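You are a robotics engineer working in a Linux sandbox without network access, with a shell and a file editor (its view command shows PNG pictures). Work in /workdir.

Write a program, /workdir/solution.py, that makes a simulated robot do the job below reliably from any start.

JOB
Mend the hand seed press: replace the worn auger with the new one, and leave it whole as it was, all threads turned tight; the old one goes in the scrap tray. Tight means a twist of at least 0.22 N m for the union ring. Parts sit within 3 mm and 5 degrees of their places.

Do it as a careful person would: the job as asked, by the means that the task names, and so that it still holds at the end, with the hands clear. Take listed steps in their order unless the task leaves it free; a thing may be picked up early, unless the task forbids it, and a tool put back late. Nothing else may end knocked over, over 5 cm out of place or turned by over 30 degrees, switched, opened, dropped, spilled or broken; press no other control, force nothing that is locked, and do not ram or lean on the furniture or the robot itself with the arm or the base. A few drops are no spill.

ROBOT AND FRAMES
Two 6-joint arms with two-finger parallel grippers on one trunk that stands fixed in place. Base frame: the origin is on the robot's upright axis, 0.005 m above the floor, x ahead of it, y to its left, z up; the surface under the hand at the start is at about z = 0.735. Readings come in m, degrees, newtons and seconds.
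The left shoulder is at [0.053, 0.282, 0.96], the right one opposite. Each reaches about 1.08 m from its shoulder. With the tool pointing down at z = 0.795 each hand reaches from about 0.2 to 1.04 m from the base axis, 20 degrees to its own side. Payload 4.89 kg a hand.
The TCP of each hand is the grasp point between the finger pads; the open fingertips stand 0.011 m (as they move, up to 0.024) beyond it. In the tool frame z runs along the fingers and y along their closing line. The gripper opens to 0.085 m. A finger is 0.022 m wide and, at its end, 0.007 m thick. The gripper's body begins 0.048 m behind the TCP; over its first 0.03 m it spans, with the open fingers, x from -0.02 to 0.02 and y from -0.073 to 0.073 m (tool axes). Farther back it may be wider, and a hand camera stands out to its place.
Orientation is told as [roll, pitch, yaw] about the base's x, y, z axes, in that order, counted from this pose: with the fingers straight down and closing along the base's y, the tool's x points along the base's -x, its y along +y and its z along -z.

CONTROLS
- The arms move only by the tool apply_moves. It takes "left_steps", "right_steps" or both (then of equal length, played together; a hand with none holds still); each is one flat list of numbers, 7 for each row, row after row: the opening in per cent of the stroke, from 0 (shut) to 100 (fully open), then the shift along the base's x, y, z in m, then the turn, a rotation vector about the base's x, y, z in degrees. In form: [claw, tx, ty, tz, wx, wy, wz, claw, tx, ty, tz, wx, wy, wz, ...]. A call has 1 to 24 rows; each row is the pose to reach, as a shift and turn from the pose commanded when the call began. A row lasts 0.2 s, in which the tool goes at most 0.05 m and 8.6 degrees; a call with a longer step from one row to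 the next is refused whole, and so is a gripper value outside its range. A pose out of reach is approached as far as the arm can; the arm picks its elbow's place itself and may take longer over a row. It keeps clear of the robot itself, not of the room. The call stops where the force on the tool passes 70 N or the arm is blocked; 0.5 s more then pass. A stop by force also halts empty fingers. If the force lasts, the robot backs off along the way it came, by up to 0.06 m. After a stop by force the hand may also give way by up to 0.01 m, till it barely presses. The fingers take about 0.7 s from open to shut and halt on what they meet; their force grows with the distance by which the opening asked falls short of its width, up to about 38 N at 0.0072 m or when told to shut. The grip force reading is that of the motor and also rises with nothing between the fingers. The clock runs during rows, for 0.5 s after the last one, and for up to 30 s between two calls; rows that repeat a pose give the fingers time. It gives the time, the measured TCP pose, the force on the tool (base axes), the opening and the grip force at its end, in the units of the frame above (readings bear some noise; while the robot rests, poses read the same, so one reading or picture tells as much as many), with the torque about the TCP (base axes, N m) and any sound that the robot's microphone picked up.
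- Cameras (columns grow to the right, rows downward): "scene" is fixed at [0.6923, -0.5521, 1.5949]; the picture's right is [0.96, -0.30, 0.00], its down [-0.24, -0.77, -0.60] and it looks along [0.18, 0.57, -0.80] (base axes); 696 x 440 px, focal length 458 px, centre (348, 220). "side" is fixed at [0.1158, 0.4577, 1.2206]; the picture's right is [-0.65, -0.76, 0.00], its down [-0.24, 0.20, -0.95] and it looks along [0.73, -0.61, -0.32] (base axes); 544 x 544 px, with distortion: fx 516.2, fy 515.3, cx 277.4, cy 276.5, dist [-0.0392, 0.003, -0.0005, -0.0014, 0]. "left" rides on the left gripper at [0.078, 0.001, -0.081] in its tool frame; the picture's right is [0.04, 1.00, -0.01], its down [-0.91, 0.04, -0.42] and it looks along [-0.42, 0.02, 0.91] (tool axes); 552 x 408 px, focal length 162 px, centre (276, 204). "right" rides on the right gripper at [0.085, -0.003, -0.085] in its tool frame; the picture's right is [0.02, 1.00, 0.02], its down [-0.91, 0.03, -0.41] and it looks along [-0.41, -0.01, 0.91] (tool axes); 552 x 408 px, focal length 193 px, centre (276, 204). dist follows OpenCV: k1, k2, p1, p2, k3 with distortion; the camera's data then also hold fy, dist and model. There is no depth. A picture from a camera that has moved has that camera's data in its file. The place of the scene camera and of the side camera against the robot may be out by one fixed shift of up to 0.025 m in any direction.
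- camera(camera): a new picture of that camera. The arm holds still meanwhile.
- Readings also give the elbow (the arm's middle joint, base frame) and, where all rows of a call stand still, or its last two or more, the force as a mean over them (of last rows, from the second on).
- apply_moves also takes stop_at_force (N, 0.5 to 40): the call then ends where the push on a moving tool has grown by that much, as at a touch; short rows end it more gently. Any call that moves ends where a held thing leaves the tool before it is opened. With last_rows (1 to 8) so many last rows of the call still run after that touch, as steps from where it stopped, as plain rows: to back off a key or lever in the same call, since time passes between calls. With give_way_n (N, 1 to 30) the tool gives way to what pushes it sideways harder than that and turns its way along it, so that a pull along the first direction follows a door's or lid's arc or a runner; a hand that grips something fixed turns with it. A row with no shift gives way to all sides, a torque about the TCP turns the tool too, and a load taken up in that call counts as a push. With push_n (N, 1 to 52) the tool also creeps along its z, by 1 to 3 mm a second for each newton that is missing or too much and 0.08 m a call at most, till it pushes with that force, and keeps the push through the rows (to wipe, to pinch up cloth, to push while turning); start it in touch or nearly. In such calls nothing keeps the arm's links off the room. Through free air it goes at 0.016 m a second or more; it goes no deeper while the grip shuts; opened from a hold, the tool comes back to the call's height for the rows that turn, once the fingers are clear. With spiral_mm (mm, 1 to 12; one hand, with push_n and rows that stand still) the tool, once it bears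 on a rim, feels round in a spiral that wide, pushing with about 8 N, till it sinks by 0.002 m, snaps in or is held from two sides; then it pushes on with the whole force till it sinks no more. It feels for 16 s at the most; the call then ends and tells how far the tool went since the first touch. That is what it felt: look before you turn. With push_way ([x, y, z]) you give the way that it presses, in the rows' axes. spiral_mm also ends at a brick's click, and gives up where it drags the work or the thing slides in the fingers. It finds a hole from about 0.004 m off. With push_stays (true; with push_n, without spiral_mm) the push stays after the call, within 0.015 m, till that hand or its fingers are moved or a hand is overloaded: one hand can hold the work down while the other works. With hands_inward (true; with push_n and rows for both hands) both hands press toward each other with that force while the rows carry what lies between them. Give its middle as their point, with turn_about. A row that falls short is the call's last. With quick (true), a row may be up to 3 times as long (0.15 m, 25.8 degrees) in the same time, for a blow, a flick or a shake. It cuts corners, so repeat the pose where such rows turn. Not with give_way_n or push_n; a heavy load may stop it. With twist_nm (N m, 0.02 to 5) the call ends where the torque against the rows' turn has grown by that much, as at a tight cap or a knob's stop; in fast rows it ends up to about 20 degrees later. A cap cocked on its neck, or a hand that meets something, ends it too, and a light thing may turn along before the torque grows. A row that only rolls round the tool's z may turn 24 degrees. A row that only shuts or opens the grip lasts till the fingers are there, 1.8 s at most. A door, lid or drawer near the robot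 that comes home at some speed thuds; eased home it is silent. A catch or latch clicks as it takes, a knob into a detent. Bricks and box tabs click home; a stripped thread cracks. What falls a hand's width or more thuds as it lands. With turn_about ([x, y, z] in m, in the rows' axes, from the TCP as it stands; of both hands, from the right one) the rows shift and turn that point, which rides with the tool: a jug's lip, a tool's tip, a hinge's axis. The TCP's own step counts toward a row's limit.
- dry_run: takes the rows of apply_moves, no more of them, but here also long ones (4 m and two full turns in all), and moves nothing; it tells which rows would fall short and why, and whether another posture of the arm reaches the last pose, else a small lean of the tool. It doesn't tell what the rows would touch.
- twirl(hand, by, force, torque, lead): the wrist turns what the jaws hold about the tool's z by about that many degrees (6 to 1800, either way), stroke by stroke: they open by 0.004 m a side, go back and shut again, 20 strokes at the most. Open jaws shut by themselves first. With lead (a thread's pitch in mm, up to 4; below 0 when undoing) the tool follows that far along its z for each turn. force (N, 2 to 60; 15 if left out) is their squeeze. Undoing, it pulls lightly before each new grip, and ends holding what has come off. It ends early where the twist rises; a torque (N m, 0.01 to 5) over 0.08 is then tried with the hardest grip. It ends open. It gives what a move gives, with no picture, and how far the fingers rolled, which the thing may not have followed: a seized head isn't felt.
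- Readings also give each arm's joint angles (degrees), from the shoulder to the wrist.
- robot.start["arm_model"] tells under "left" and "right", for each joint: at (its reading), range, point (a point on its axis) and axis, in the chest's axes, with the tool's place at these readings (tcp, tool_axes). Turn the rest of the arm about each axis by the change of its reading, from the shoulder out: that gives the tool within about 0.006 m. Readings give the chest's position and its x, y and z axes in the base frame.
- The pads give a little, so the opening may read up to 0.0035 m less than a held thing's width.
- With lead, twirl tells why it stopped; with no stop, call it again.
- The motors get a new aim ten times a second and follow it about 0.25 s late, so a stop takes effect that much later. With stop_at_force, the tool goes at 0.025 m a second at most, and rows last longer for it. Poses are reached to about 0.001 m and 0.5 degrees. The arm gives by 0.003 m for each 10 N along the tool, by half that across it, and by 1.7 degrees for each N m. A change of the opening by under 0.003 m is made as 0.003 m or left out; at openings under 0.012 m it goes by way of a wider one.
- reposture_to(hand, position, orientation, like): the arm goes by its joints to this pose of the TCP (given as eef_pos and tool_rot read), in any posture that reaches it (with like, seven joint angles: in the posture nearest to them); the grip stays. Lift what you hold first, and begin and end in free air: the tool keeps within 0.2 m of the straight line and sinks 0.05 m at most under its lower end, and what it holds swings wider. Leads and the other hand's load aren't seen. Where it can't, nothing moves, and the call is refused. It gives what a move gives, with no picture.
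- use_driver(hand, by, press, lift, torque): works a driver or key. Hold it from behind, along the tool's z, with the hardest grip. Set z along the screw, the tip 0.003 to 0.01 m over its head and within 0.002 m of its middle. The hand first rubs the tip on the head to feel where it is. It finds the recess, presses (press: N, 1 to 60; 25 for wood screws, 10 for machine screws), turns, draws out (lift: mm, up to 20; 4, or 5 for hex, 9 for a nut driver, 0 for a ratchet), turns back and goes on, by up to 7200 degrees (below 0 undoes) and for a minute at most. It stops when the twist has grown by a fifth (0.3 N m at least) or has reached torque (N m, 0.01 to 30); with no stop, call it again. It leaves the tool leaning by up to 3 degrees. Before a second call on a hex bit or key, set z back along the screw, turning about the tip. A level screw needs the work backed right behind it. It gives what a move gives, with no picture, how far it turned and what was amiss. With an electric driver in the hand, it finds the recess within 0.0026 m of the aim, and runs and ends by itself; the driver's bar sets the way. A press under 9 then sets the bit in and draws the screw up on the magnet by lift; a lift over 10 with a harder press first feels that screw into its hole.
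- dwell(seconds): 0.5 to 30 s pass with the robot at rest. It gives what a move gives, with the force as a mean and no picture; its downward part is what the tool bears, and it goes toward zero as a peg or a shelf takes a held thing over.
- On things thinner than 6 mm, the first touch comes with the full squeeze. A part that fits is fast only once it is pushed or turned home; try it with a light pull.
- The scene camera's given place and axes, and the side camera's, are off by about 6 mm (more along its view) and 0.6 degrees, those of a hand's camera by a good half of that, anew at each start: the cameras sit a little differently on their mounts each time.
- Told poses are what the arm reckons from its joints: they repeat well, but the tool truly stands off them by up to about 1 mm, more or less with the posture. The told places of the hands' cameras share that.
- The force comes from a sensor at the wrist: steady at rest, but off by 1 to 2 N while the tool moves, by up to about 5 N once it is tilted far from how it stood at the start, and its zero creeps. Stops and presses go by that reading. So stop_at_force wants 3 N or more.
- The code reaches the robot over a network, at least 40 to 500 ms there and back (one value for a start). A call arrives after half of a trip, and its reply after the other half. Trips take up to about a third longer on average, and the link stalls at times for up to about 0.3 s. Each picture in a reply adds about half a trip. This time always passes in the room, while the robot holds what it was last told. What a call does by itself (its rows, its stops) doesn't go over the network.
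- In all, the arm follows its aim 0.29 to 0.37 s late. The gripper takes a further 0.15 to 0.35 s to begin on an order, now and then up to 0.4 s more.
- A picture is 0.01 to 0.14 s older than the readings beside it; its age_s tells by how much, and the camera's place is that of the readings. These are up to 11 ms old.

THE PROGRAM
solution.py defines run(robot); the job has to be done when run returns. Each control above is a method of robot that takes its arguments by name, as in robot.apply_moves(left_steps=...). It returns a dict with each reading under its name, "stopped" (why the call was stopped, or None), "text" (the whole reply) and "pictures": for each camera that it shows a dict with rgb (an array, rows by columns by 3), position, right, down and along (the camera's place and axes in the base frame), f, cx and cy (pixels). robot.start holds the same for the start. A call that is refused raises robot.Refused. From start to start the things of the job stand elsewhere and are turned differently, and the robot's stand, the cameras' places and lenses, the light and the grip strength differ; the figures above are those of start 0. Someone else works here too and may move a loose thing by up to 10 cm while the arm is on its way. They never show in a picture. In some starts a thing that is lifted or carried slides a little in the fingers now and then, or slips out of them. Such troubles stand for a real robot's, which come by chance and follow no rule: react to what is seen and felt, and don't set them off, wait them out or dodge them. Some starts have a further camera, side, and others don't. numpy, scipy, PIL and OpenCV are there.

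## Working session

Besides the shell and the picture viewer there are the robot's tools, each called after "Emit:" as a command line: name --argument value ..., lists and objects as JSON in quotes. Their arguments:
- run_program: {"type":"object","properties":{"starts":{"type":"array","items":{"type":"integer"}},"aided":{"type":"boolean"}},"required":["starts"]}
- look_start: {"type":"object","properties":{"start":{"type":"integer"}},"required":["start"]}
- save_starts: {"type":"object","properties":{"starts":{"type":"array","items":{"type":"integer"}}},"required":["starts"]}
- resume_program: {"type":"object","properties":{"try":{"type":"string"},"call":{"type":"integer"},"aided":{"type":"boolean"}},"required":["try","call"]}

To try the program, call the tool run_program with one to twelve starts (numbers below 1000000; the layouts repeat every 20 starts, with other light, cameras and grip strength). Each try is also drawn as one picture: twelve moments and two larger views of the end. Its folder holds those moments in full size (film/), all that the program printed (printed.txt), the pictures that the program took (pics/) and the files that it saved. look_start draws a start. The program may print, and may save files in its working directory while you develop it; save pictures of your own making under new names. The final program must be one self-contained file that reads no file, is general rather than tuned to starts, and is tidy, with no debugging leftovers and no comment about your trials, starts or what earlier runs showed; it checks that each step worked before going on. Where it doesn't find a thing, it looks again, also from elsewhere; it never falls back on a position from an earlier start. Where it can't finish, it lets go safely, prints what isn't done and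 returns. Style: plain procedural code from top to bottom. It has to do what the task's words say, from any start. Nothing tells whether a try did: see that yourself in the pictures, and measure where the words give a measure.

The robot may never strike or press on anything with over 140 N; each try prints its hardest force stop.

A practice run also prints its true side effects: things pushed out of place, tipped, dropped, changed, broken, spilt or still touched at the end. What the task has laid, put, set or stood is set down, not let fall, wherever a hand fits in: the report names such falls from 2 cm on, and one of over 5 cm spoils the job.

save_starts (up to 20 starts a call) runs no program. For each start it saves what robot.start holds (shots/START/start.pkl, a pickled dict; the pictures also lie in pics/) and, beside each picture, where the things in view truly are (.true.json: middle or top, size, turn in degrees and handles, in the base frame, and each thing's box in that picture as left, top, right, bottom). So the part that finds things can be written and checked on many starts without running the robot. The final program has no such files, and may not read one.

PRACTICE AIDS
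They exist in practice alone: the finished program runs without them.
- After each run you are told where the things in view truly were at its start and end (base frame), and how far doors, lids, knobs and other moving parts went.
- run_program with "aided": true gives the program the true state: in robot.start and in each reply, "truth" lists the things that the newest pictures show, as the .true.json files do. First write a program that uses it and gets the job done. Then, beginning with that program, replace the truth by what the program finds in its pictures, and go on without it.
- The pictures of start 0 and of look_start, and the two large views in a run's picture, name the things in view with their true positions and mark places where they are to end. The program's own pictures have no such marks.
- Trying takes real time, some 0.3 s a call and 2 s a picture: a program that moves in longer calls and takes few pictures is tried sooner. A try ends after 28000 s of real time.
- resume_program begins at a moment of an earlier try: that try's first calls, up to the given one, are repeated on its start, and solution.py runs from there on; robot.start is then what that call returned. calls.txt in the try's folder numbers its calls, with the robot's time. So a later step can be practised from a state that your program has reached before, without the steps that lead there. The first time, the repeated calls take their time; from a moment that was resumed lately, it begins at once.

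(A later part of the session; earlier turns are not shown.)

View /tmp/a.png

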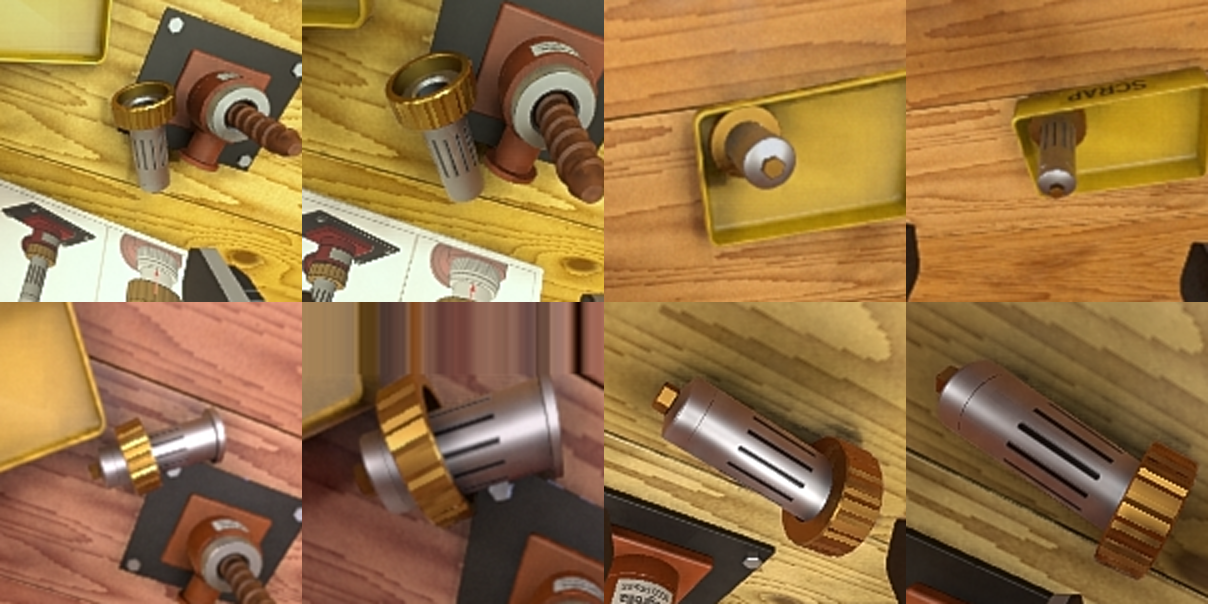

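```bash
cd /workdir && ls dev && cat dev/all.sh && wc -l dev/p*.py && cat dev/p0_head.py dev/p1_move.py
```

```text
a.png
all.sh
b.png
bak019
bak023
base.py
baseline_019.py
d_drop.py
d_drops.py
d_err.py
d_log.py
d_res.py
d_truth.py
e1.py
e2.py
e3.py
e4.py
e5.py
e6.py
e7.py
e8.py
ed.py
lg.sh
lib.py
ly.py
m_scene0.png
m_scene1.png
m_side0.png
m_side1.png
mk.sh
mkdrop.py
mkres.py
mx.py
nov.py
o0.txt
o1.txt
ofl.py
old_p3.py
ov.py
p0_head.py
p1_move.py
p2a_view.py
p2b_match.py
p2c_find.py
p3_job.py
st.py
summ.py
t1.py
t10.py
t11.py
t12.py
t13.py
t14.py
t15.py
t16.py
t17.py
t18.py
t19.py
t2.py
t20.py
t21.py
t22.py
t23.py
t24.py
t25.py
t26.py
t27.py
t28.py
t3.py
t4.py
t5.py
t6.py
t7.py
t8.py
t9.py
cd /workdir/dev
./mk.sh p0_head.py p1_move.py p2a_view.py p2b_match.py p2c_find.py p3_job.py "$@"
   32 dev/p0_head.py
  270 dev/p1_move.py
  160 dev/p2a_view.py
  131 dev/p2b_match.py
  284 dev/p2c_find.py
  644 dev/p3_job.py
 1521 total
"""Mend the hand seed press: swap its worn auger for the new one and close it up tight.

Lengths are in metres and angles in degrees. A pose is [x, y, z, yaw, lean, tilt] in the base
frame: the fingers are tilted from straight down toward the yaw and leant about that direction.
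The augers and the barrel are rods, each with a foot and a unit axis from the foot to the tip.
"""
from itertools import combinations, product
from types import SimpleNamespace

import cv2
import numpy as np
from scipy import ndimage
from scipy.optimize import least_squares, minimize
from scipy.spatial.transform import Rotation

UP = np.array([0.0, 0.0, 1.0])
SIDE = {"left": 1, "right": -1}
FINGERS_DOWN = np.diag([-1.0, 1.0, -1.0])
STROKE = 0.085

# Proportions of the press at scale 1; heights are counted from the bench.
AUGER_LENGTH, AUGER_WIDTH, AUGER_SEAT, FLIGHT_PITCH = 0.134, 0.022, 0.017, 0.0143
BARREL_LENGTH, BARREL_WIDTH, NECK_TOP, SLOT_HEIGHT = 0.105, 0.033, 0.073, 0.1186
RING_WIDTH, RING_HEIGHT, THREAD_PITCH = 0.057, 0.072, 0.002
HOLDER_BOARD = 0.01
SEAT_SLACK = 0.0022  # how much too high a part may seem to sit
RING_TWIST = 0.4  # N m, safely over the 0.22 N m that count as tight


class Trouble(Exception):
    """A step went wrong and has to be tried again."""


# ---------------------------------------------------------------- poses and plain moves

def unit(vector):
    return vector / np.linalg.norm(vector, axis=-1, keepdims=True)


def heading(yaw):
    yaw = np.radians(yaw)
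    return np.stack([np.cos(yaw), np.sin(yaw), 0 * yaw], axis=-1)


def bearing(vector):
    return np.degrees(np.arctan2(vector[..., 1], vector[..., 0]))


def wrap(angle):
    return (angle + 180) % 360 - 180


def axes_of(pose):
    """The tool's axes as columns, for one pose or many."""
    angles = np.asarray(pose)[..., 3:] * [1, 1, -1]
    return Rotation.from_euler("ZXY", angles, degrees=True).as_matrix() @ FINGERS_DOWN


def pose_at(point, offset, yaw, tilt, lean=0.0):
    """The pose that brings the tool-frame offset to the point."""
    pose = np.array([0, 0, 0, yaw, lean, tilt], float)
    pose[:3] = point - axes_of(pose) @ offset
    return pose


def shifted(pose, shift):
    return np.concatenate([pose[..., :3] + shift, pose[..., 3:]], axis=-1)


def backed_off(pose, distance=0.08):
    return shifted(pose, -distance * axes_of(pose)[..., 2])


def held_rod(height, angle, depth):
    """Foot and axis, in the tool frame, of a rod that stands upright when the tilt is this angle.

    The rod's axis crosses the fingers' this high above its foot and this deep beyond the TCP.
    """
    angle = np.radians(angle)
    axis = np.stack([-np.sin(angle), 0 * angle, -np.cos(angle)], axis=-1)
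    return np.multiply.outer(depth, UP) - np.expand_dims(height, -1) * axis, axis


def hold_at(pose, part):
    """How a hand at this pose holds the part: height, angle and depth as for held_rod."""
    foot, axis = (part.foot - pose[:3]) @ axes_of(pose), part.axis @ axes_of(pose)
    height = -foot[0] / axis[0]
    return np.array([height, np.degrees(np.arctan2(-axis[0], -axis[2])), foot[2] + height * axis[2]])


def measured(job, hand):
    turn = Rotation.from_euler("xyz", job.reading[hand + "_tool_rot"], degrees=True)
    angles = turn.as_euler("ZXY", degrees=True) * [1, 1, -1]
    return np.concatenate([job.reading[hand + "_eef_pos"], angles])


def gap_of(job, hand):
    return job.reading[hand + "_finger_gap"]


def line(start, end, step=0.04, turn=7.5):
    """Evenly spaced poses after start, up to end."""
    change = end - start
    angle = np.hypot(change[3], change[5]) + abs(change[4])
    count = max(1, int(np.ceil(max(np.linalg.norm(change[:3]) / step, angle / turn))))
    return list(np.linspace(start, end, count + 1)[1:])


def play(job, hand, poses, **limits):
    """Run the hand through the poses, one row each. Returns why it was stopped, or None."""
    for first in range(0, len(poses), 24):
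        origin, batch = job.aim[hand], np.array(poses[first:first + 24])
        turns = Rotation.from_matrix(axes_of(batch) @ axes_of(origin).T).as_rotvec(degrees=True)
        claw = np.full(len(batch), 100 * job.opening[hand] / STROKE)
        rows = np.column_stack([claw, batch[:, :3] - origin[:3], turns])
        reply = job.robot.apply_moves(**{hand + "_steps": rows.ravel().tolist()}, **limits)
        job.reading.update(reply)
        stopped = reply["stopped"] or ("out of reach" if "out of reach" in reply["text"] else None)
        job.aim[hand] = measured(job, hand) if stopped or "push_n" in limits else batch[-1]
        check_load(job, hand)
        if stopped:
            return stopped
    return None


def resync(job, hand):
    """In free air, draw the remembered aim toward where the hand has come to rest."""
    error = measured(job, hand) - job.aim[hand]
    large = np.linalg.norm(error[:3]) > 0.0013 or abs(error[3:]).max() > 0.7
    job.aim[hand] = job.aim[hand] + error * (1 if large else 0.3)


def check_load(job, hand):
    load = job.load[hand]
    if load and gap_of(job, hand) < 0.6 * load.part.width:
        job.load[hand] = None
        load.part.lost_at = job.aim[hand][:3]
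        raise Trouble(f"the {load.part.name} slipped out of the fingers")


def move(job, hand, goal, step=0.04, turn=7.5, **limits):
    return play(job, hand, line(job.aim[hand], goal, step, turn) + [goal], **limits)


def set_jaws(job, hand, opening):
    job.opening[hand] = float(np.clip(opening, 0, STROKE))
    play(job, hand, [job.aim[hand]] * 2)


def feel(job, hand, shift, force, step=0.003):
    """Move slowly by the shift until the force is met. Returns whether it was."""
    start = job.aim[hand]
    stopped = move(job, hand, shifted(start, shift), step, stop_at_force=force)
    if stopped and "row's line" in stopped:
        job.aim[hand] = shifted(start, unit(shift) * (unit(shift) @ (job.aim[hand] - start)[:3]))
    return bool(stopped)


# ---------------------------------------------------------------- reach and room

# Balls (x, y, z, radius) that cover the hand behind its fingers, in the tool frame.
HAND_BALLS = np.array([
    [0, 0.05, -0.066, 0.024], [0, -0.05, -0.066, 0.024], [0, 0, -0.075, 0.028],
    [0.085, 0, -0.1, 0.022], [0.05, 0, -0.112, 0.016], [-0.04, 0, -0.104, 0.024],
    [0, 0, -0.125, 0.042], [0, 0, -0.165, 0.045], [0, 0, -0.21, 0.052], [0, 0, -0.255, 0.055]])


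def arm_of(hand, poses):
    """For each pose: how far the arm is from its limits, and points along its forearm."""
    axes = axes_of(poses)
    shoulder = np.array([0.06, 0.42 * SIDE[hand], 0.96])
    wrist = poses[:, :3] - 0.242 * axes[:, :, 2]
    span = np.maximum(np.linalg.norm((wrist - shoulder)[:, :2], axis=1), 0.14)
    swing = bearing(wrist - shoulder) + np.degrees(np.arcsin(SIDE[hand] * 0.134 / span))
    across = heading(swing + 90)
    link = unit(np.cross(axes[:, :, 2], across))
    joint = wrist - 0.1 * link
    forearm = joint + 0.134 * SIDE[hand] * across
    stretch = np.linalg.norm(forearm - shoulder, axis=1)
    roll = np.degrees(np.arccos(np.clip(-np.sum(link * axes[:, :, 0], axis=1), -1, 1)))
    roll = np.max([roll, abs(poses[:, 3] - swing), abs(poses[:, 3])], axis=0)
    spare = np.min([0.81 - stretch, stretch - 0.2, joint[:, 0] - 0.2,
                    0.68 - abs(forearm[:, 1] + 0.07), (170 - roll) / 500], axis=0)
    bend = np.sqrt(np.maximum(0.41 ** 2 - (stretch / 2) ** 2, 0))[:, None]
    elbow = (forearm + shoulder) / 2 + bend * unit(np.cross(forearm - shoulder, across))
    return spare, np.stack([joint, *np.linspace(forearm, elbow, 6)], axis=1)


def other_hand(hand):
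    return "left" if hand == "right" else "right"


def room(job, hand, poses, ignore=(), opening=None, load=None, leeway=0.0):
    """For each pose, the least margin of the hand to its reach, the bench and the obstacles.

    The fingers are taken to be slimmer by the leeway.
    """
    poses = np.atleast_2d(poses)
    half = (gap_of(job, hand) if opening is None else opening) / 2
    fingers = [[0, side * (half + out), z, radius - leeway] for side in (1, -1) for out, z, radius
               in ((0.004, 0.008, 0.011), (0.008, -0.014, 0.013), (0.016, -0.038, 0.018))]
    balls = np.vstack([fingers, HAND_BALLS])
    if load:
        foot, axis = held_rod(*load.hold)
        carried = [[*(foot + axis * height), load.part.girth / 2]
                   for height in np.linspace(-0.03, load.part.length - 0.02, 8)]
        balls = np.vstack([balls, carried])
    spare, arm = arm_of(hand, poses)
    centres = poses[:, None, :3] + np.einsum("nij,mj->nmi", axes_of(poses), balls[:, :3])
    centres = np.concatenate([centres, arm], axis=1)
    radii = np.append(balls[:, 3], [0.062, 0.062] + [0.052] * 5)
    gaps = centres[..., 2] - job.bench
    if "bench" in ignore:
        gaps[:, :len(fingers)] = 1
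    other = job.aim[other_hand(hand)]
    joints = [other[:3], backed_off(other, 0.24)[:3], *arm_of(other_hand(hand), other[None])[1][0, [0, 1, -1]]]
    capsules = [(start, end, 0.09) for start, end in zip(joints, joints[1:])]
    capsules += [one for name, some in job.obstacles.items() if name not in ignore for one in some]
    for start, end, radius in capsules:
        way = end - start
        along = np.clip((centres - start) @ way / (way @ way), 0, 1)
        gaps = np.minimum(gaps, np.linalg.norm(centres - start - along[..., None] * way, axis=-1) - radius)
    return np.minimum(spare, (gaps - radii).min(axis=1))


def choose(margins, costs, enough=0.015):
    """Index of the cheapest option among those with about the most room, or None if none has any."""
    margins = np.minimum(margins, enough)
    if margins.max() <= 0:
        return None
    return int(np.argmin(np.where(margins >= 0.8 * margins.max(), costs, np.inf)))


def free_sweep(job, hand, pose_for):
    """The widest range of yaws, up to 110 degrees, in which the hand can work on the press."""
    yaws = np.arange(-165, 166, 5)
    poses = np.array([pose_for(yaw) for yaw in yaws])
    facing = axes_of(poses)[:, 0, 2] > -0.3
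    runs, count = ndimage.label(facing & (room(job, hand, poses, ["press"], STROKE) > 0.012))
    if not count:
        return 0, 0
    run = yaws[runs == 1 + np.argmax(np.bincount(runs)[1:])]
    low = np.clip(natural_yaw(hand, job.press) - 55, run[0], max(run[0], run[-1] - 110))
    return low, min(low + 110, run[-1])


def drawn_in(job, hand, poses, share):
    """The poses moved this share of the way to where the hand has ample room and reach."""
    return shifted(poses, share * ([0.52, 0.22 * SIDE[hand], job.bench + 0.3] - poses[:, :3]))


def travel(job, hand, goal):
    """Go to the goal through free air: up, across and down, as directly as there is room."""
    resync(job, hand)
    start, load = job.aim[hand], job.load[hand]
    wanted = min(0.025, room(job, hand, [start, goal], load=load).min() - 0.003)
    best, best_margin = None, -np.inf
    heights = (0, 0.04, 0.08, 0.13, 0.19, 0.26)
    for rise, fall, detour in sorted(product(heights, heights, (0, 0.1, 0.2, 0.3)), key=sum):
        ends = np.array([shifted(start, rise * UP), shifted(goal, fall * UP)])
        corners = [start, ends[0], *drawn_in(job, hand, ends, 3 * detour), ends[1], goal]
        legs = [leg for leg in zip(corners, corners[1:]) if not np.allclose(*leg)]
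        samples = [pose for leg in legs for pose in line(*leg, 0.015, 5)] + [goal]
        margin = room(job, hand, samples, load=load).min()
        if margin > best_margin + 0.001:
            best, best_margin = legs, margin
        if best_margin >= wanted:
            break
    if best_margin < min(wanted, 0):
        raise Trouble(f"the {hand} arm has no free way")
    step = 0.025 if load else 0.04
    stopped = play(job, hand, [pose for leg in best for pose in line(*leg, step) + [leg[1]]] + [goal])
    if stopped:
        raise Trouble(f"the {hand} arm was stopped on its way ({stopped})")
    resync(job, hand)


def natural_yaw(hand, point):
    return bearing(point - np.array([0.06, 0.28 * SIDE[hand], 0]))


def park(job, hand):
    """Take the hand to its own side, out of the other's way, with any load upright over the bench."""
    load = job.load[hand]
    goal = np.array([0.5, 0.42 if hand == "left" else -0.56, job.bench + 0.3, 0, 0, 0])
    if load:
        goal[:3] = job.press[0] - 0.1, max(goal[1], job.press[1] - 0.6), job.bench + 0.24
        goal[5] = np.clip(load.hold[1], -70, 70)
    if np.linalg.norm((goal - job.aim[hand])[:3]) > 0.03:
        travel(job, hand, goal)


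def withdraw(job, hand):
    """Get the hand away from whatever it is close to: straight up with a load, else backward."""
    if job.load[hand]:
        rise = job.bench + 0.26 - job.aim[hand][2]
        if rise > 0.01:
            feel(job, hand, rise * UP, 20, 0.005)
    elif room(job, hand, job.aim[hand])[0] < 0.02 or job.aim[hand][2] < job.bench + 0.2:
        set_jaws(job, hand, max(job.opening[hand], gap_of(job, hand) + 0.015, 0.04))
        feel(job, hand, -0.08 * axes_of(job.aim[hand])[:, 2], 15, 0.005)
```

```bash
cd /workdir && cat dev/p3_job.py
```

```text
# ---------------------------------------------------------------- taking and setting down

def grip_poses(part, hold, swings):
    """Poses that hold the part as given, swung round its axis by each of the angles."""
    foot, axis = held_rod(*hold)
    across = unit(np.cross(part.axis, [1, 0, 0] if stands(part) else -UP))
    first = Rotation.align_vectors([part.axis, across], [axis, [0, 1, 0]])[0]
    turns = Rotation.from_rotvec(np.outer(swings, part.axis), degrees=True) * first
    angles = (turns * Rotation.from_matrix(FINGERS_DOWN)).as_euler("ZXY", degrees=True) * [1, 1, -1]
    return np.column_stack([part.foot - turns.apply(foot), angles])


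def fits_press(part, holds):
    """Which of the holds let the hand stand the part on the press."""
    return (holds[..., 0] > part.hold[0] - 0.009) & (holds[..., 1] < 75) & (holds[..., 1] > -58)


def check_fit(load):
    if not fits_press(load.part, load.hold):
        raise Trouble(f"the {load.part.name} needs another grip to be stood on the press")


def plan_grip(job, hand, part):
    """The hold, the swing round the part's axis and the opening to take it with; None if there is no room."""
    height, angle, depth = part.hold
    heights, angles, swings = [height], [angle, -angle], np.arange(-179.9, 180, 5)
    opening, leeway = part.width + 0.034, 0
    if not stands(part):
        heights, angles = np.arange(0.022, part.length - 0.018, 0.01), [50, 63, 90, 115, -50, -63, -90, -115]
        depth, opening, leeway = 0.012, part.width + 0.016, 0.006
    elif part is job.barrel and in_place(job, part):
        swings = job.slots + np.arange(-180, 180, 30)  # with the pads square on two slots it doesn't roll
    holds = spread_out(heights, angles, [depth])
    poses = np.vstack([grip_poses(part, hold, swings) for hold in holds])
    usable = (abs(poses[:, 4]) < 32) & (abs(poses[:, 5]) < 90)
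    holds, swings, poses = np.repeat(holds, len(swings), 0)[usable], np.tile(swings, len(holds))[usable], poses[usable]
    ignore = [part.name, "bench"] + ["press"] * int(on_press(job, part))
    margins = np.min([room(job, hand, some, ignore, opening, leeway=leeway)
                      for some in (poses, backed_off(poses), shifted(poses, 0.13 * UP))], axis=0)
    costs = abs(poses[:, 3] - natural_yaw(hand, part.foot)) + 2000 * abs(holds[:, 0] - height)
    costs += abs(poses[:, 4]) * (8 + 0.8 * abs(poses[:, 5]))
    if part is job.worn and not stands(part):
        costs += 2 * abs(poses[:, 5])
    else:
        costs += 0.9 * abs(holds[:, 1] - 60) + 400 * ~fits_press(part, holds)
    costs += sum(500 * np.exp(-np.linalg.norm(poses[:, :3] - point, axis=1) / 0.02) for point in part.tried_at)
    best = choose(margins, costs, 0.015 - 1.5 * leeway)
    return None if best is None else (holds[best], swings[best], opening)


def look_over(job, hand, point, height=0.28, swing=0):
    """Three views from above of the bench round the point, from higher up or nearer by where room is short."""
    yaw, load = natural_yaw(hand, point) + swing, job.load[hand]
    poses = np.array([[*(point + ahead * heading(yaw) + aside * heading(yaw + 90))[:2], job.bench + height, yaw, 0, tilt]
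                      for ahead, aside, tilt in ((0.03, -0.08, 0), (-0.04, 0, 15), (0.03, 0.08, 0))])
    for _ in range(20):
        tight, low = room(job, hand, poses, opening=job.opening[hand], load=load) < 0.025, poses[:, 2] < job.bench + 0.2
        poses[tight & low, 2] += 0.02
        poses[tight & ~low] = drawn_in(job, hand, poses[tight & ~low], 0.1)
    views = look_from(job, hand, poses + [0, 0, 0, 0, 0, 25 * bool(load)])
    if not views:
        raise Trouble(f"the {hand} hand has no room to look round")
    for view in views:
        mark_changes(job, view)
    return views


def look_round(job, hand, part):
    """Near views of a standing part from both sides, then from where the hand would come for it."""
    plan, poses = plan_grip(job, hand, part), []
    for side in (-1, 1, 0) if plan else ():
        near = backed_off(grip_poses(part, plan[0], plan[1] + side * np.array([40, 30, 20])), 0.09)
        options = np.vstack([near, shifted(near, 0.06 * UP)])
        best = choose(room(job, hand, options, opening=STROKE), np.arange(len(options)))
        poses += [] if best is None else [options[best]]
    return look_from(job, hand, poses)


def look_closely(job, hand, part):
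    """Fit the part to near views. Returns them, or None if they don't show it."""
    if stands(part):
        views = look_round(job, hand, part)
    else:
        views = look_over(job, hand, middle_of(part), 0.11, (0, 50, -50)[part.misses % 3])
    return views if len(views) > 1 and refine_part(job, part, views, 0.018) else None


def locate(job, hand, part):
    """Find the part where it was last seen, else in ever wider circles. Returns near views of it."""
    job.opening[hand] = STROKE
    views = None if part.misses % 2 else look_closely(job, hand, part)
    last, above, passed = (part.foot, part.axis), [], []
    middle = middle_of(part) if part.lost_at is None else part.lost_at
    for shift, reach in (((0, 0), 0.22), ((-0.1, 0), 0.3), ((0, 0.2), 0.4), ((0, -0.2), 0.5)):
        if views:
            break
        part.lost_at = middle
        above += look_over(job, hand, middle + [*shift, 0])
        spot_part(job, part, above, middle, reach, passed=passed)
        views = look_closely(job, hand, part)
        passed += points_along(part)
    if not views:
        note_place(job, part, *last)
        part.misses += 1
        raise Trouble(f"the {hand} hand cannot find the {part.name} within its reach")
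    part.lost_at = None
    return views


def free_hand(job, part):
    """The hand that holds the part, else an empty one: after several misses, mostly the nearer one."""
    holding = [hand for hand in SIDE if job.load[hand] and job.load[hand].part is part]
    hand = holding[0] if holding else other_hand(part.hand) if job.load[part.hand] else part.hand
    if part.misses > 2 and not holding:
        nearer = "left" if middle_of(part)[1] > 0 else "right"
        hand = nearer if part.misses % 3 < 2 else other_hand(nearer)
    park(job, other_hand(hand))
    if job.load[hand] and not holding:
        set_aside(job, hand)
    return hand


def reach_round_lying(job, hand, part, pose):
    """Feel down on both sides of the lying part, lastly with the jaws close to it. Returns whether that is deep enough."""
    for opening, relief in ((job.opening[hand], 0.003), (part.width + 0.004, 0.0005)):
        set_jaws(job, hand, opening)
        if feel(job, hand, (pose - job.aim[hand])[:3], 5, 0.0035):
            move(job, hand, backed_off(job.aim[hand], relief))
    _, angle, depth = hold_at(measured(job, hand), part)
    return depth < 0.0225 + 0.004 * abs(np.cos(np.radians(angle)))


def ease_leaflet_back(job, hand, part):
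    """Where the part has rolled against the leaflet's foot, push that back a little. Returns whether it did."""
    yaw, middle = job.leaflet[2], middle_of(part)
    poses = np.array([pose_at(middle + 0.026 * UP - 0.015 * heading(yaw), [0, 0, 0.024], wrap(yaw + swing), tilt)
                      for swing, tilt in ((0, 30), (-40, 30), (40, 30), (0, 10), (-140, -30), (140, -30))])
    margins = np.minimum(room(job, hand, poses, [part.name], 0), room(job, hand, backed_off(poses), opening=0))
    best = choose(margins, np.arange(len(poses)), 0.005)
    if best is None or in_front(job, middle[None] + 0.022 * heading(yaw))[0]:
        return False
    set_jaws(job, hand, 0)
    travel(job, hand, backed_off(poses[best]))
    feel(job, hand, (poses[best] - job.aim[hand])[:3], 6)
    feel(job, hand, 0.066 * heading(yaw), 15)
    move(job, hand, backed_off(job.aim[hand]), 0.02)
    shift = 0.022 * heading(yaw)
    job.leaflet[:2] += shift[:2]
    job.obstacles["leaflet"] = [(start + shift, end + shift, size) for start, end, size in job.obstacles["leaflet"]]
    return True


def grip(job, hand, part, views):
    """Shut the fingers on the part that the views show. Returns what was amiss, or None."""
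    if not stands(part) and job.leaflet is not None and ease_leaflet_back(job, hand, part):
        return "lay against the leaflet"
    plan = plan_grip(job, hand, part)
    if plan is None:
        return "is out of reach"
    hold, swing, opening = plan
    pose = grip_poses(part, hold, [swing])[0]
    set_jaws(job, hand, opening)
    travel(job, hand, backed_off(pose))
    if not stands(part):
        part.tried_at.append(pose[:3])
        if not reach_round_lying(job, hand, part, pose):
            return "has something in its way"
    elif feel(job, hand, (pose - job.aim[hand])[:3], 6, 0.005):
        return "has something in its way"
    elif refine_part(job, part, views + 2 * [snap(job, hand)], 0.003) or part.misses:
        move(job, hand, grip_poses(part, hold, [swing])[0])
    else:
        return "may have been moved"
    set_jaws(job, hand, 0)
    return "is not between the fingers" if abs(gap_of(job, hand) - part.width) > 0.004 else None


def take(job, part):
    """Have the part in a hand, lifted clear of where it was. Returns the hand."""
    hand = free_hand(job, part)
    if job.load[hand]:
        job.load[hand].tries += 1
        if job.load[hand].tries <= 3 and (part is job.worn or fits_press(part, job.load[hand].hold)):
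            return hand
        set_aside(job, hand)
    amiss = grip(job, hand, part, locate(job, hand, part))
    if amiss:
        part.misses += 1
        raise Trouble(f"the {part.name} {amiss}")
    start = job.aim[hand]
    job.load[hand] = SimpleNamespace(part=part, hold=hold_at(measured(job, hand), part), yaw=start[3], tries=1)
    if in_place(job, part):
        job.axis[hand] = np.append(load_foot(job, hand)[:2], job.bench)
    if feel(job, hand, 0.09 * (part.axis if stands(part) else UP), 18, 0.005):
        if job.aim[hand][2] < start[2] + 0.08:
            feel(job, hand, (start - job.aim[hand])[:3], 25)
            job.load[hand] = None
            raise Trouble(f"the {part.name} is stuck")
    move(job, hand, shifted(job.aim[hand], (0.08 if part is job.barrel else 0.04) * UP), 0.015)
    del job.obstacles[part.name]
    part.misses, part.tried_at = 0, []
    check_hold(job, hand, [snap(job, hand)], either_way=not stands(part))
    if part is not job.worn:
        check_fit(job.load[hand])
    return hand


def release(job, hand):
    """Open the fingers, note where the load now is and draw the hand away."""
    load, pose = job.load[hand], measured(job, hand)
    foot, axis = held_rod(*load.hold)
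    job.load[hand] = None
    note_place(job, load.part, pose[:3] + axes_of(pose) @ foot, axes_of(pose) @ axis)
    set_jaws(job, hand, load.part.width + (0.03 if stands(load.part) else 0.012))
    move(job, hand, backed_off(job.aim[hand]) if stands(load.part) else shifted(job.aim[hand], 0.09 * UP), 0.015)


def lying_pose(load, point, yaw, lean=0.0):
    """The pose in which the load lies level with its middle on the point."""
    foot, axis = held_rod(*load.hold)
    return pose_at(point + load.part.girth / 2 * UP, foot + axis * load.part.length / 2,
                   wrap(yaw), load.hold[1] - 90 * np.sign(load.hold[1]), lean)


def standing_pose(load, point, yaw):
    """The pose in which the load stands upright with its foot on the point."""
    return pose_at(point, held_rod(*load.hold)[0], yaw, load.hold[1])


def set_down(job, hand, pose):
    """Lower the load to the pose until it is borne, and let go."""
    part = job.load[hand].part
    travel(job, hand, shifted(pose, 0.1 * UP))
    borne = feel(job, hand, -0.04 * UP, 8, 0.005) or feel(job, hand, -0.069 * UP, 6)
    if not borne or job.aim[hand][2] > pose[2] + 0.018 + 0.008 * len(part.tried_at):
        part.tried_at.append(pose[:3])
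        raise Trouble(f"the {part.name} does not come to rest where it should")
    release(job, hand)


def set_aside(job, hand):
    """Put the load on a free spot of the bench near the press: the barrel standing, an auger lying."""
    load = job.load[hand]
    options = list(product((-0.16, -0.1, 0), np.arange(-0.4, 0.41, 0.05), (-90, -45, 0, 45, 90)))
    place = standing_pose if load.part is job.barrel and fits_press(load.part, load.hold) else lying_pose
    poses = np.array([place(load, job.press + [ahead, aside, 0], yaw) for ahead, aside, yaw in options])
    sunk = SimpleNamespace(**{**vars(job), "bench": job.bench - 1})
    margins = np.minimum(room(sunk, hand, poses, load=load), room(job, hand, shifted(poses, 0.1 * UP), load=load))
    for point in (job.holder, *load.part.tried_at):
        margins = np.minimum(margins, np.linalg.norm(poses[:, :2] - point[:2], axis=1) - 0.14)
    best = choose(margins, [abs(aside) + ahead - abs(yaw) / 200 for ahead, aside, yaw in options], 0.07)
    if best is None:
        raise Trouble(f"there is no room to put the {load.part.name} down")
    set_down(job, hand, poses[best])


def load_foot(job, hand):
    pose = measured(job, hand)
    return pose[:3] + axes_of(pose) @ held_rod(*job.load[hand].hold)[0]


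def foot_height(job, hand):
    return load_foot(job, hand)[2] - job.bench


def press_pose(job, hand, height, yaw):
    """The pose in which the load stands on the press's axis with its foot at this height."""
    return standing_pose(job.load[hand], job.axis[hand] + height * UP, yaw)


def hover_over_press(job, hand, top, yaw):
    """Bring the load upright over the press's top, and see there how it sits in the fingers."""
    views = []
    for rise, swing in ((0.08, 12), (0.06, 0)):
        travel(job, hand, press_pose(job, hand, top + rise, yaw - swing * np.sign(yaw)))
        views.append(snap(job, hand))
    check_hold(job, hand, views)
    check_fit(job.load[hand])


def lower_onto_press(job, hand, top, yaw, slack):
    """Lower the load to within the slack of its seat, feeling round wherever it lands on a rim."""
    load = job.load[hand]
    move(job, hand, press_pose(job, hand, top + 0.03, yaw), 0.015)
    for _ in range(3):
        borne = feel(job, hand, (load.part.seat - 0.02 - foot_height(job, hand)) * UP, 8)
        if foot_height(job, hand) < load.part.seat + slack:
            return borne
        play(job, hand, [job.aim[hand]] * 2, push_n=10, push_way=[0, 0, -1], spiral_mm=7)
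    return foot_height(job, hand) < load.part.seat + slack


# ---------------------------------------------------------------- turning the union ring

def ring_pose(job, hand, yaw, undone):
    """The grip on the ring when that has been turned so far up its thread."""
    height = (RING_HEIGHT + THREAD_PITCH * max(undone, 0) / 360) * job.scale
    return pose_at(job.axis[hand] + (height + 0.005) * UP, [0, 0, 0.008], yaw, 51)


def swing_round_ring(job, hand, yaw):
    """Swing the open jaws to the yaw. Returns what the wrist's torque sensor reads there unloaded."""
    set_jaws(job, hand, RING_WIDTH * job.scale + 0.018)
    resync(job, hand)
    yaws = np.linspace(job.aim[hand][3], yaw, 2 + int(abs(yaw - job.aim[hand][3]) / 7.5))
    play(job, hand, [ring_pose(job, hand, at, job.undone) for at in [*yaws[1:], yaw]])
< truncated lines 308-313 >
    """Shut the jaws on the ring. Where it draws the hand aside, the press's axis is put right."""
    set_jaws(job, hand, 0)
    if abs(gap_of(job, hand) - RING_WIDTH * job.scale) > 0.006:
        raise Trouble("the union ring is not between the fingers")
    across = heading(job.aim[hand][3] + 90)
    job.axis[hand] = job.axis[hand] + 0.6 * across * (across @ (measured(job, hand) - job.aim[hand])[:3])


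def turn_ring(job, hand, yaw, pace, **limits):
    """Turn the gripped ring until the hand is at the yaw, following the thread's lead."""
    start = job.aim[hand][3]
    yaws = np.linspace(start, yaw, 2 + int(abs(yaw - start) / pace))[1:]
    stopped = play(job, hand, [ring_pose(job, hand, at, job.undone + at - start) for at in yaws], **limits)
    job.undone += job.aim[hand][3] - start
    return stopped


def go_to_ring(job):
    """Bring a hand's open jaws round the ring. Returns the hand, its range of yaws and a view."""
    sweeps = {}
    for hand in ("right", "left"):
        park(job, other_hand(hand))
        sweeps[hand] = free_sweep(job, hand, lambda yaw: ring_pose(job, hand, yaw, 0))
        if np.ptp(sweeps[hand]) >= 45:
            break
    hand = max(sweeps, key=lambda name: np.ptp(sweeps[name]))
    low, high = sweeps[hand]
    if high - low < 20:
        raise Trouble("there is no room to turn the union ring")
    park(job, other_hand(hand))
    pose = ring_pose(job, hand, (low + high) / 2, job.undone)
    job.opening[hand] = STROKE
    travel(job, hand, backed_off(pose))
    view = snap(job, hand)
    if feel(job, hand, (pose - job.aim[hand])[:3], 8, 0.005):
        raise Trouble("the hand met something on its way to the union ring")
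    return hand, low, high, view


def leave_ring(job, hand, yaw):
    swing_round_ring(job, hand, yaw)
    move(job, hand, backed_off(job.aim[hand]), 0.02)


def wind_up_ring(job, hand, low, high):
    """Wind the ring on in small steps. Returns whether it stands the full twist without turning.

    The pads bear most where they climb the ring's corners, so the steps span a whole facet.
    """
    yaws = np.arange(high, max(low, high - 36), -1.5)
    unloaded = [swing_round_ring(job, hand, yaw) for yaw in (yaws[-1], high)]
    grip_ring(job, hand)
    twists = [0.0]
    for yaw in yaws[1:]:
        turn_ring(job, hand, yaw, 0.6)
        twists.append(job.reading[hand + "_wrist_torque"][2] - np.interp(yaw, (yaws[-1], high), unloaded))
        if min(twists[-2:]) > RING_TWIST:
            return True
    return False


# ---------------------------------------------------------------- the steps of the job

def survey(job):
    """Look over the bench with both hands and find the press, the tray and the new auger."""
    aside = 0.06 * len(job.survey) / 8 * (-1) ** (len(job.survey) // 8)
    for hand, side in SIDE.items():
        park(job, other_hand(hand))
        job.survey += look_from(job, hand, [
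            [x, side * y + 0.03 + aside, job.bench + height, side * yaw, 0, tilt] for x, y, height, yaw, tilt
            in ((0.68, 0.2, 0.33, 30, 5), (0.66, 0.16, 0.28, -50, 35), (0.7, 0, 0.33, -30, 0), (0.6, -0.1, 0.3, 10, 25))])
    calibrate(job, job.survey[-16:])
    views = job.survey[-8:]
    find_press(job, views)
    find_leaflet(job, views)
    if not find_tray(job, views):
        raise Trouble("the scrap tray is not in sight")
    describe_parts(job)
    if spot_part(job, job.new, views, job.press, 0.38, fallen=len(job.survey) > 16) < 0.3:
        raise Trouble("the new auger is not in sight")
    job.holder = job.new.foot


def describe_parts(job):
    """Sizes of the loose parts, how each is held (as for held_rod) and by which hand for choice."""
    def part(name, outline, sizes, hold, hand):
        length, width, girth, seat, stand = job.scale * np.array(sizes)
        made = SimpleNamespace(name=name, outline=outline, length=length, width=width, girth=girth, seat=seat,
                               stand=stand, hold=hold, hand=hand, lost_at=None, misses=0, tried_at=[])
        note_place(job, made, job.press + seat * UP, UP)
        return made

    auger = AUGER_LENGTH, AUGER_WIDTH, AUGER_WIDTH, AUGER_SEAT, HOLDER_BOARD
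    over_neck = (NECK_TOP - AUGER_SEAT) * job.scale + 0.026
    job.new = part("new auger", AUGER_OUTLINE, auger, (over_neck, 50, 0.006), "left")
    job.worn = part("worn auger", AUGER_OUTLINE, auger, (over_neck - 0.003, 55, 0.011), "right")
    job.barrel = part("barrel", BARREL_OUTLINE, (BARREL_LENGTH, BARREL_WIDTH, RING_WIDTH, NECK_TOP, 0),
                      (0.05 * job.scale, 50, 0.004), "right")


def undo_ring(job):
    """Turn the ring stroke by stroke until a light pull lifts it."""
    hand, low, high, view = go_to_ring(job)
    if job.slots is None:
        job.slots = read_slots(job, view)[1]
    for _ in range(int(2200 / (high - low))):
        swing_round_ring(job, hand, low)
        grip_ring(job, hand)
        turn_ring(job, hand, high, 7.5)
        pose, before = job.aim[hand], measured(job, hand)[2]
        move(job, hand, shifted(pose, 0.004 * UP), 0.002)
        lifted = measured(job, hand)[2] - before
        move(job, hand, pose, 0.002)
        if lifted > 0.0028:
            return leave_ring(job, hand, (low + high) / 2)
    raise Trouble("the union ring does not come off its thread")


def lift_barrel(job):
    """Lift the barrel, and the loose ring with it, off the press."""
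    try:
        take(job, job.barrel)
    except Trouble:
        if job.barrel.lost_at is None and job.obstacles.get("barrel") == []:
            job.done.discard(undo_ring)
        raise
    set_press_top(job, AUGER_SEAT + AUGER_LENGTH)


def tray_pose(job, hand):
    """A pose that lays the hand's load along the scrap tray, or None if that is out of reach."""
    options = list(product((0, 180), (0, -12, 12, -24, 24), (0, -8, 8)))
    poses = np.array([lying_pose(job.load[hand], job.tray.centre, job.tray.yaw + flip + skew, lean)
                      for flip, skew, lean in options])
    margins = np.minimum(room(job, hand, shifted(poses, 0.005 * UP), ["bench"], 0.035),
                         room(job, hand, shifted(poses, 0.1 * UP)))
    costs = [abs(skew) + 4 * abs(lean) for _, skew, lean in options] + 0.3 * abs(poses[:, 3] - job.aim[hand][3])
    best = choose(margins, costs, 0.008)
    return None if best is None else poses[best]


def check_tray(job, hand, views):
    """Make sure of the tray's place, looking round if the views don't show it."""
    if not find_tray(job, views) and not find_tray(job, look_over(job, hand, job.tray.centre)):
        raise Trouble("the scrap tray cannot be found")


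def remove_worn_auger(job):
    """Take the worn auger and lay it in the scrap tray, or aside if this hand can't reach that."""
    mended = tighten_ring in job.done
    if job.worn.misses > 1 and not on_press(job, job.worn) and not mended:
        return  # it is out of the press, and easier to get at once both hands are free
    hand = take(job, job.worn)
    if not mended:
        set_press_top(job, NECK_TOP)
    for _ in range(4):
        pose, centre, hold = tray_pose(job, hand), job.tray.centre, job.load[hand].hold
        if pose is None:
            return set_aside(job, hand)
        above = shifted(pose, 0.1 * UP)
        beside = shifted(above, 0.06 * UP - 0.1 * heading(natural_yaw(hand, centre)))
        views = look_from(job, hand, [beside])
        travel(job, hand, above)
        views.append(snap(job, hand))
        check_hold(job, hand, views)
        check_tray(job, hand, views)
        if np.linalg.norm(job.tray.centre - centre) < 0.012 and all(abs(job.load[hand].hold - hold) < [0.008, 3, 1]):
            return set_down(job, hand, pose)
    raise Trouble("the worn auger cannot be brought over the scrap tray")


def fit_new_auger(job):
    """Stand the new auger in the press and turn it under a push until its square tang drops home."""
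    hand = take(job, job.new)
    set_press_top(job, NECK_TOP)
    seat, top = job.new.seat, NECK_TOP * job.scale

    def turned(angles):
        return [press_pose(job, hand, foot_height(job, hand), job.aim[hand][3] + angle) for angle in angles]

    low, high = free_sweep(job, hand, lambda yaw: press_pose(job, hand, seat, yaw))
    hover_over_press(job, hand, top, low)
    if not lower_onto_press(job, hand, top, low, 0.02):
        raise Trouble("the new auger does not go into the press")
    home = max(seat + 0.0045, min(seat + 0.009, foot_height(job, hand) - 0.006))
    while foot_height(job, hand) > home and job.aim[hand][3] < high - 12:
        if play(job, hand, turned(range(2, 17, 2)), push_n=7, push_way=[0, 0, -1]):
            break
    feel(job, hand, -0.012 * UP, 8)
    seated = foot_height(job, hand) < home
    if seated:
        # The tang has six degrees of play to either side: run it to one end and back to the middle.
        play(job, hand, turned([-3, -6, -9, -12, -15, -15, -15, -12, -10, -8.5, -8.5]))
    release(job, hand)
    set_press_top(job, AUGER_SEAT + AUGER_LENGTH + 0.011 * (not seated))
    if not seated:
        raise Trouble("the new auger's tang has not dropped into its socket")
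    if not refine_part(job, job.new, [snap(job, hand)], 0.003):
        locate(job, hand, job.new)
        if not in_place(job, job.new):
            raise Trouble("the new auger does not stand in the press")


def square_barrel(job, hand):
    """Turn the barrel on the press until its slots are as they were. Returns how far it stands too high."""
    height, yaw = foot_height(job, hand), job.aim[hand][3]
    for _ in range(3):
        set_jaws(job, hand, job.barrel.width + 0.03)
        rise, slots = read_slots(job, snap(job, hand))
        error = wrap(12 * (slots - job.slots)) / 12
        if abs(error) < 3 or rise > SEAT_SLACK:
            break
        move(job, hand, press_pose(job, hand, height, yaw + error))
        set_jaws(job, hand, 0)
        move(job, hand, press_pose(job, hand, height, yaw), turn=3, twist_nm=0.4)
    return rise


def refit_barrel(job):
    """Lower the barrel over the auger, turned as it was."""
    hand = take(job, job.barrel)
    top = (AUGER_SEAT + AUGER_LENGTH) * job.scale
    set_press_top(job, AUGER_SEAT + AUGER_LENGTH)
    yaws = job.slots + np.arange(-150, 180, 30)
    poses = [press_pose(job, hand, job.barrel.seat, yaw) for yaw in yaws]
    best = choose(room(job, hand, poses, ["press"]), abs(yaws - job.load[hand].yaw))
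    if best is None:
        raise Trouble("there is no room to put the barrel back")
    hover_over_press(job, hand, top, yaws[best])
    if not lower_onto_press(job, hand, top, yaws[best], 0.007):
        raise Trouble("the barrel does not go down over the auger")
    rise = square_barrel(job, hand)
    release(job, hand)
    set_press_top(job, NECK_TOP + BARREL_LENGTH)
    if rise > SEAT_SLACK:
        job.done -= {lift_barrel, fit_new_auger}
        raise Trouble("the barrel does not sit down on the press")


def tighten_ring(job):
    """Run the ring down until it stands the full twist, and see that all sits as low as before."""
    hand, low, high, _ = go_to_ring(job)
    tight, free_at = False, job.undone
    while not tight and job.undone > -700:
        swing_round_ring(job, hand, high)
        grip_ring(job, hand)
        # Short runs keep the drift of the torque sensor well under the stop.
        stopped = any(turn_ring(job, hand, yaw, 4, twist_nm=0.4) for yaw in np.linspace(high, low, 5)[1:])
        tight = (stopped or job.undone < 0) and wind_up_ring(job, hand, low, min(high, (low + high) / 2 + 18))
    job.undone = 0
    leave_ring(job, hand, (low + high) / 2)
    view = snap(job, hand)
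    ring, barrel = ring_rise(job, view), read_slots(job, view)[0]
    if not tight or max(ring, barrel) > SEAT_SLACK:
        job.undone = np.clip(ring / THREAD_PITCH * 360, 0, free_at)
        job.done -= {undo_ring, lift_barrel, refit_barrel}
        raise Trouble("the union ring does not close the press")


def check_scrap(job):
    """See that the worn auger lies in the scrap tray, and put it there if it doesn't."""
    hand = free_hand(job, job.worn)
    if not job.load[hand]:
        check_tray(job, hand, locate(job, hand, job.worn))
        if in_tray(job, job.worn.foot, job.worn.axis):
            return
    remove_worn_auger(job)
    raise Trouble("the worn auger was not yet in the scrap tray")


def find_lost_parts(job):
    """See where whatever slipped from the fingers has come to rest, before a hand can run into it."""
    for part in (job.barrel, job.worn, job.new):
        if part and part.lost_at is not None:
            locate(job, free_hand(job, part), part)
            if on_press(job, part):
                set_press_top(job, (part.seat + part.length) / job.scale + 0.01)
            if on_press(job, part) and part is job.barrel:
                job.done.discard(lift_barrel)


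def stand_clear(job):
    """Put down whatever is still held and take both hands away from the work."""
    for hand in sorted(SIDE, key=lambda name: abs(job.aim[name][1])):
        for _ in range(3):
            try:
                if job.load[hand]:
                    set_aside(job, hand)
                park(job, hand)
                break
            except (Trouble, job.robot.Refused) as trouble:
                recover(job, trouble)


def recover(job, trouble):
    print("Trouble:", trouble)
    for hand in SIDE:
        try:
            withdraw(job, hand)
        except (Trouble, job.robot.Refused) as further:
            print("Trouble:", further)


def new_job(robot):
    job = SimpleNamespace(
        robot=robot, reading=dict(robot.start), bench=0.735, survey=[], obstacles={}, done=set(), undone=0,
        leaflet=None, tray=None, slots=None, new=None, worn=None, barrel=None, load=dict.fromkeys(SIDE),
        opening=dict.fromkeys(SIDE, STROKE), mount=dict.fromkeys(SIDE, np.zeros(6)))
    job.aim = {hand: measured(job, hand) for hand in SIDE}
    return job


def run(robot):
    job = new_job(robot)
    steps = {survey: "find the things on the bench", undo_ring: "undo the union ring",
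             lift_barrel: "lift off the barrel", remove_worn_auger: "take out the worn auger",
             fit_new_auger: "fit the new auger", refit_barrel: "put the barrel back",
             tighten_ring: "tighten the union ring", check_scrap: "leave the worn auger in the scrap tray"}
    failures = dict.fromkeys(steps, 0)
    while len(job.done) < len(steps) and max(failures.values()) < 9:
        step = next(step for step in steps if step not in job.done)
        try:
            find_lost_parts(job)
            step(job)
            job.done.add(step)
        except (Trouble, robot.Refused) as trouble:
            failures[step] += 1
            recover(job, trouble)
    stand_clear(job)
    undone = [what for step, what in steps.items() if step not in job.done]
    print("Not done: " + "; ".join(undone) if undone else "The press is mended.")
```

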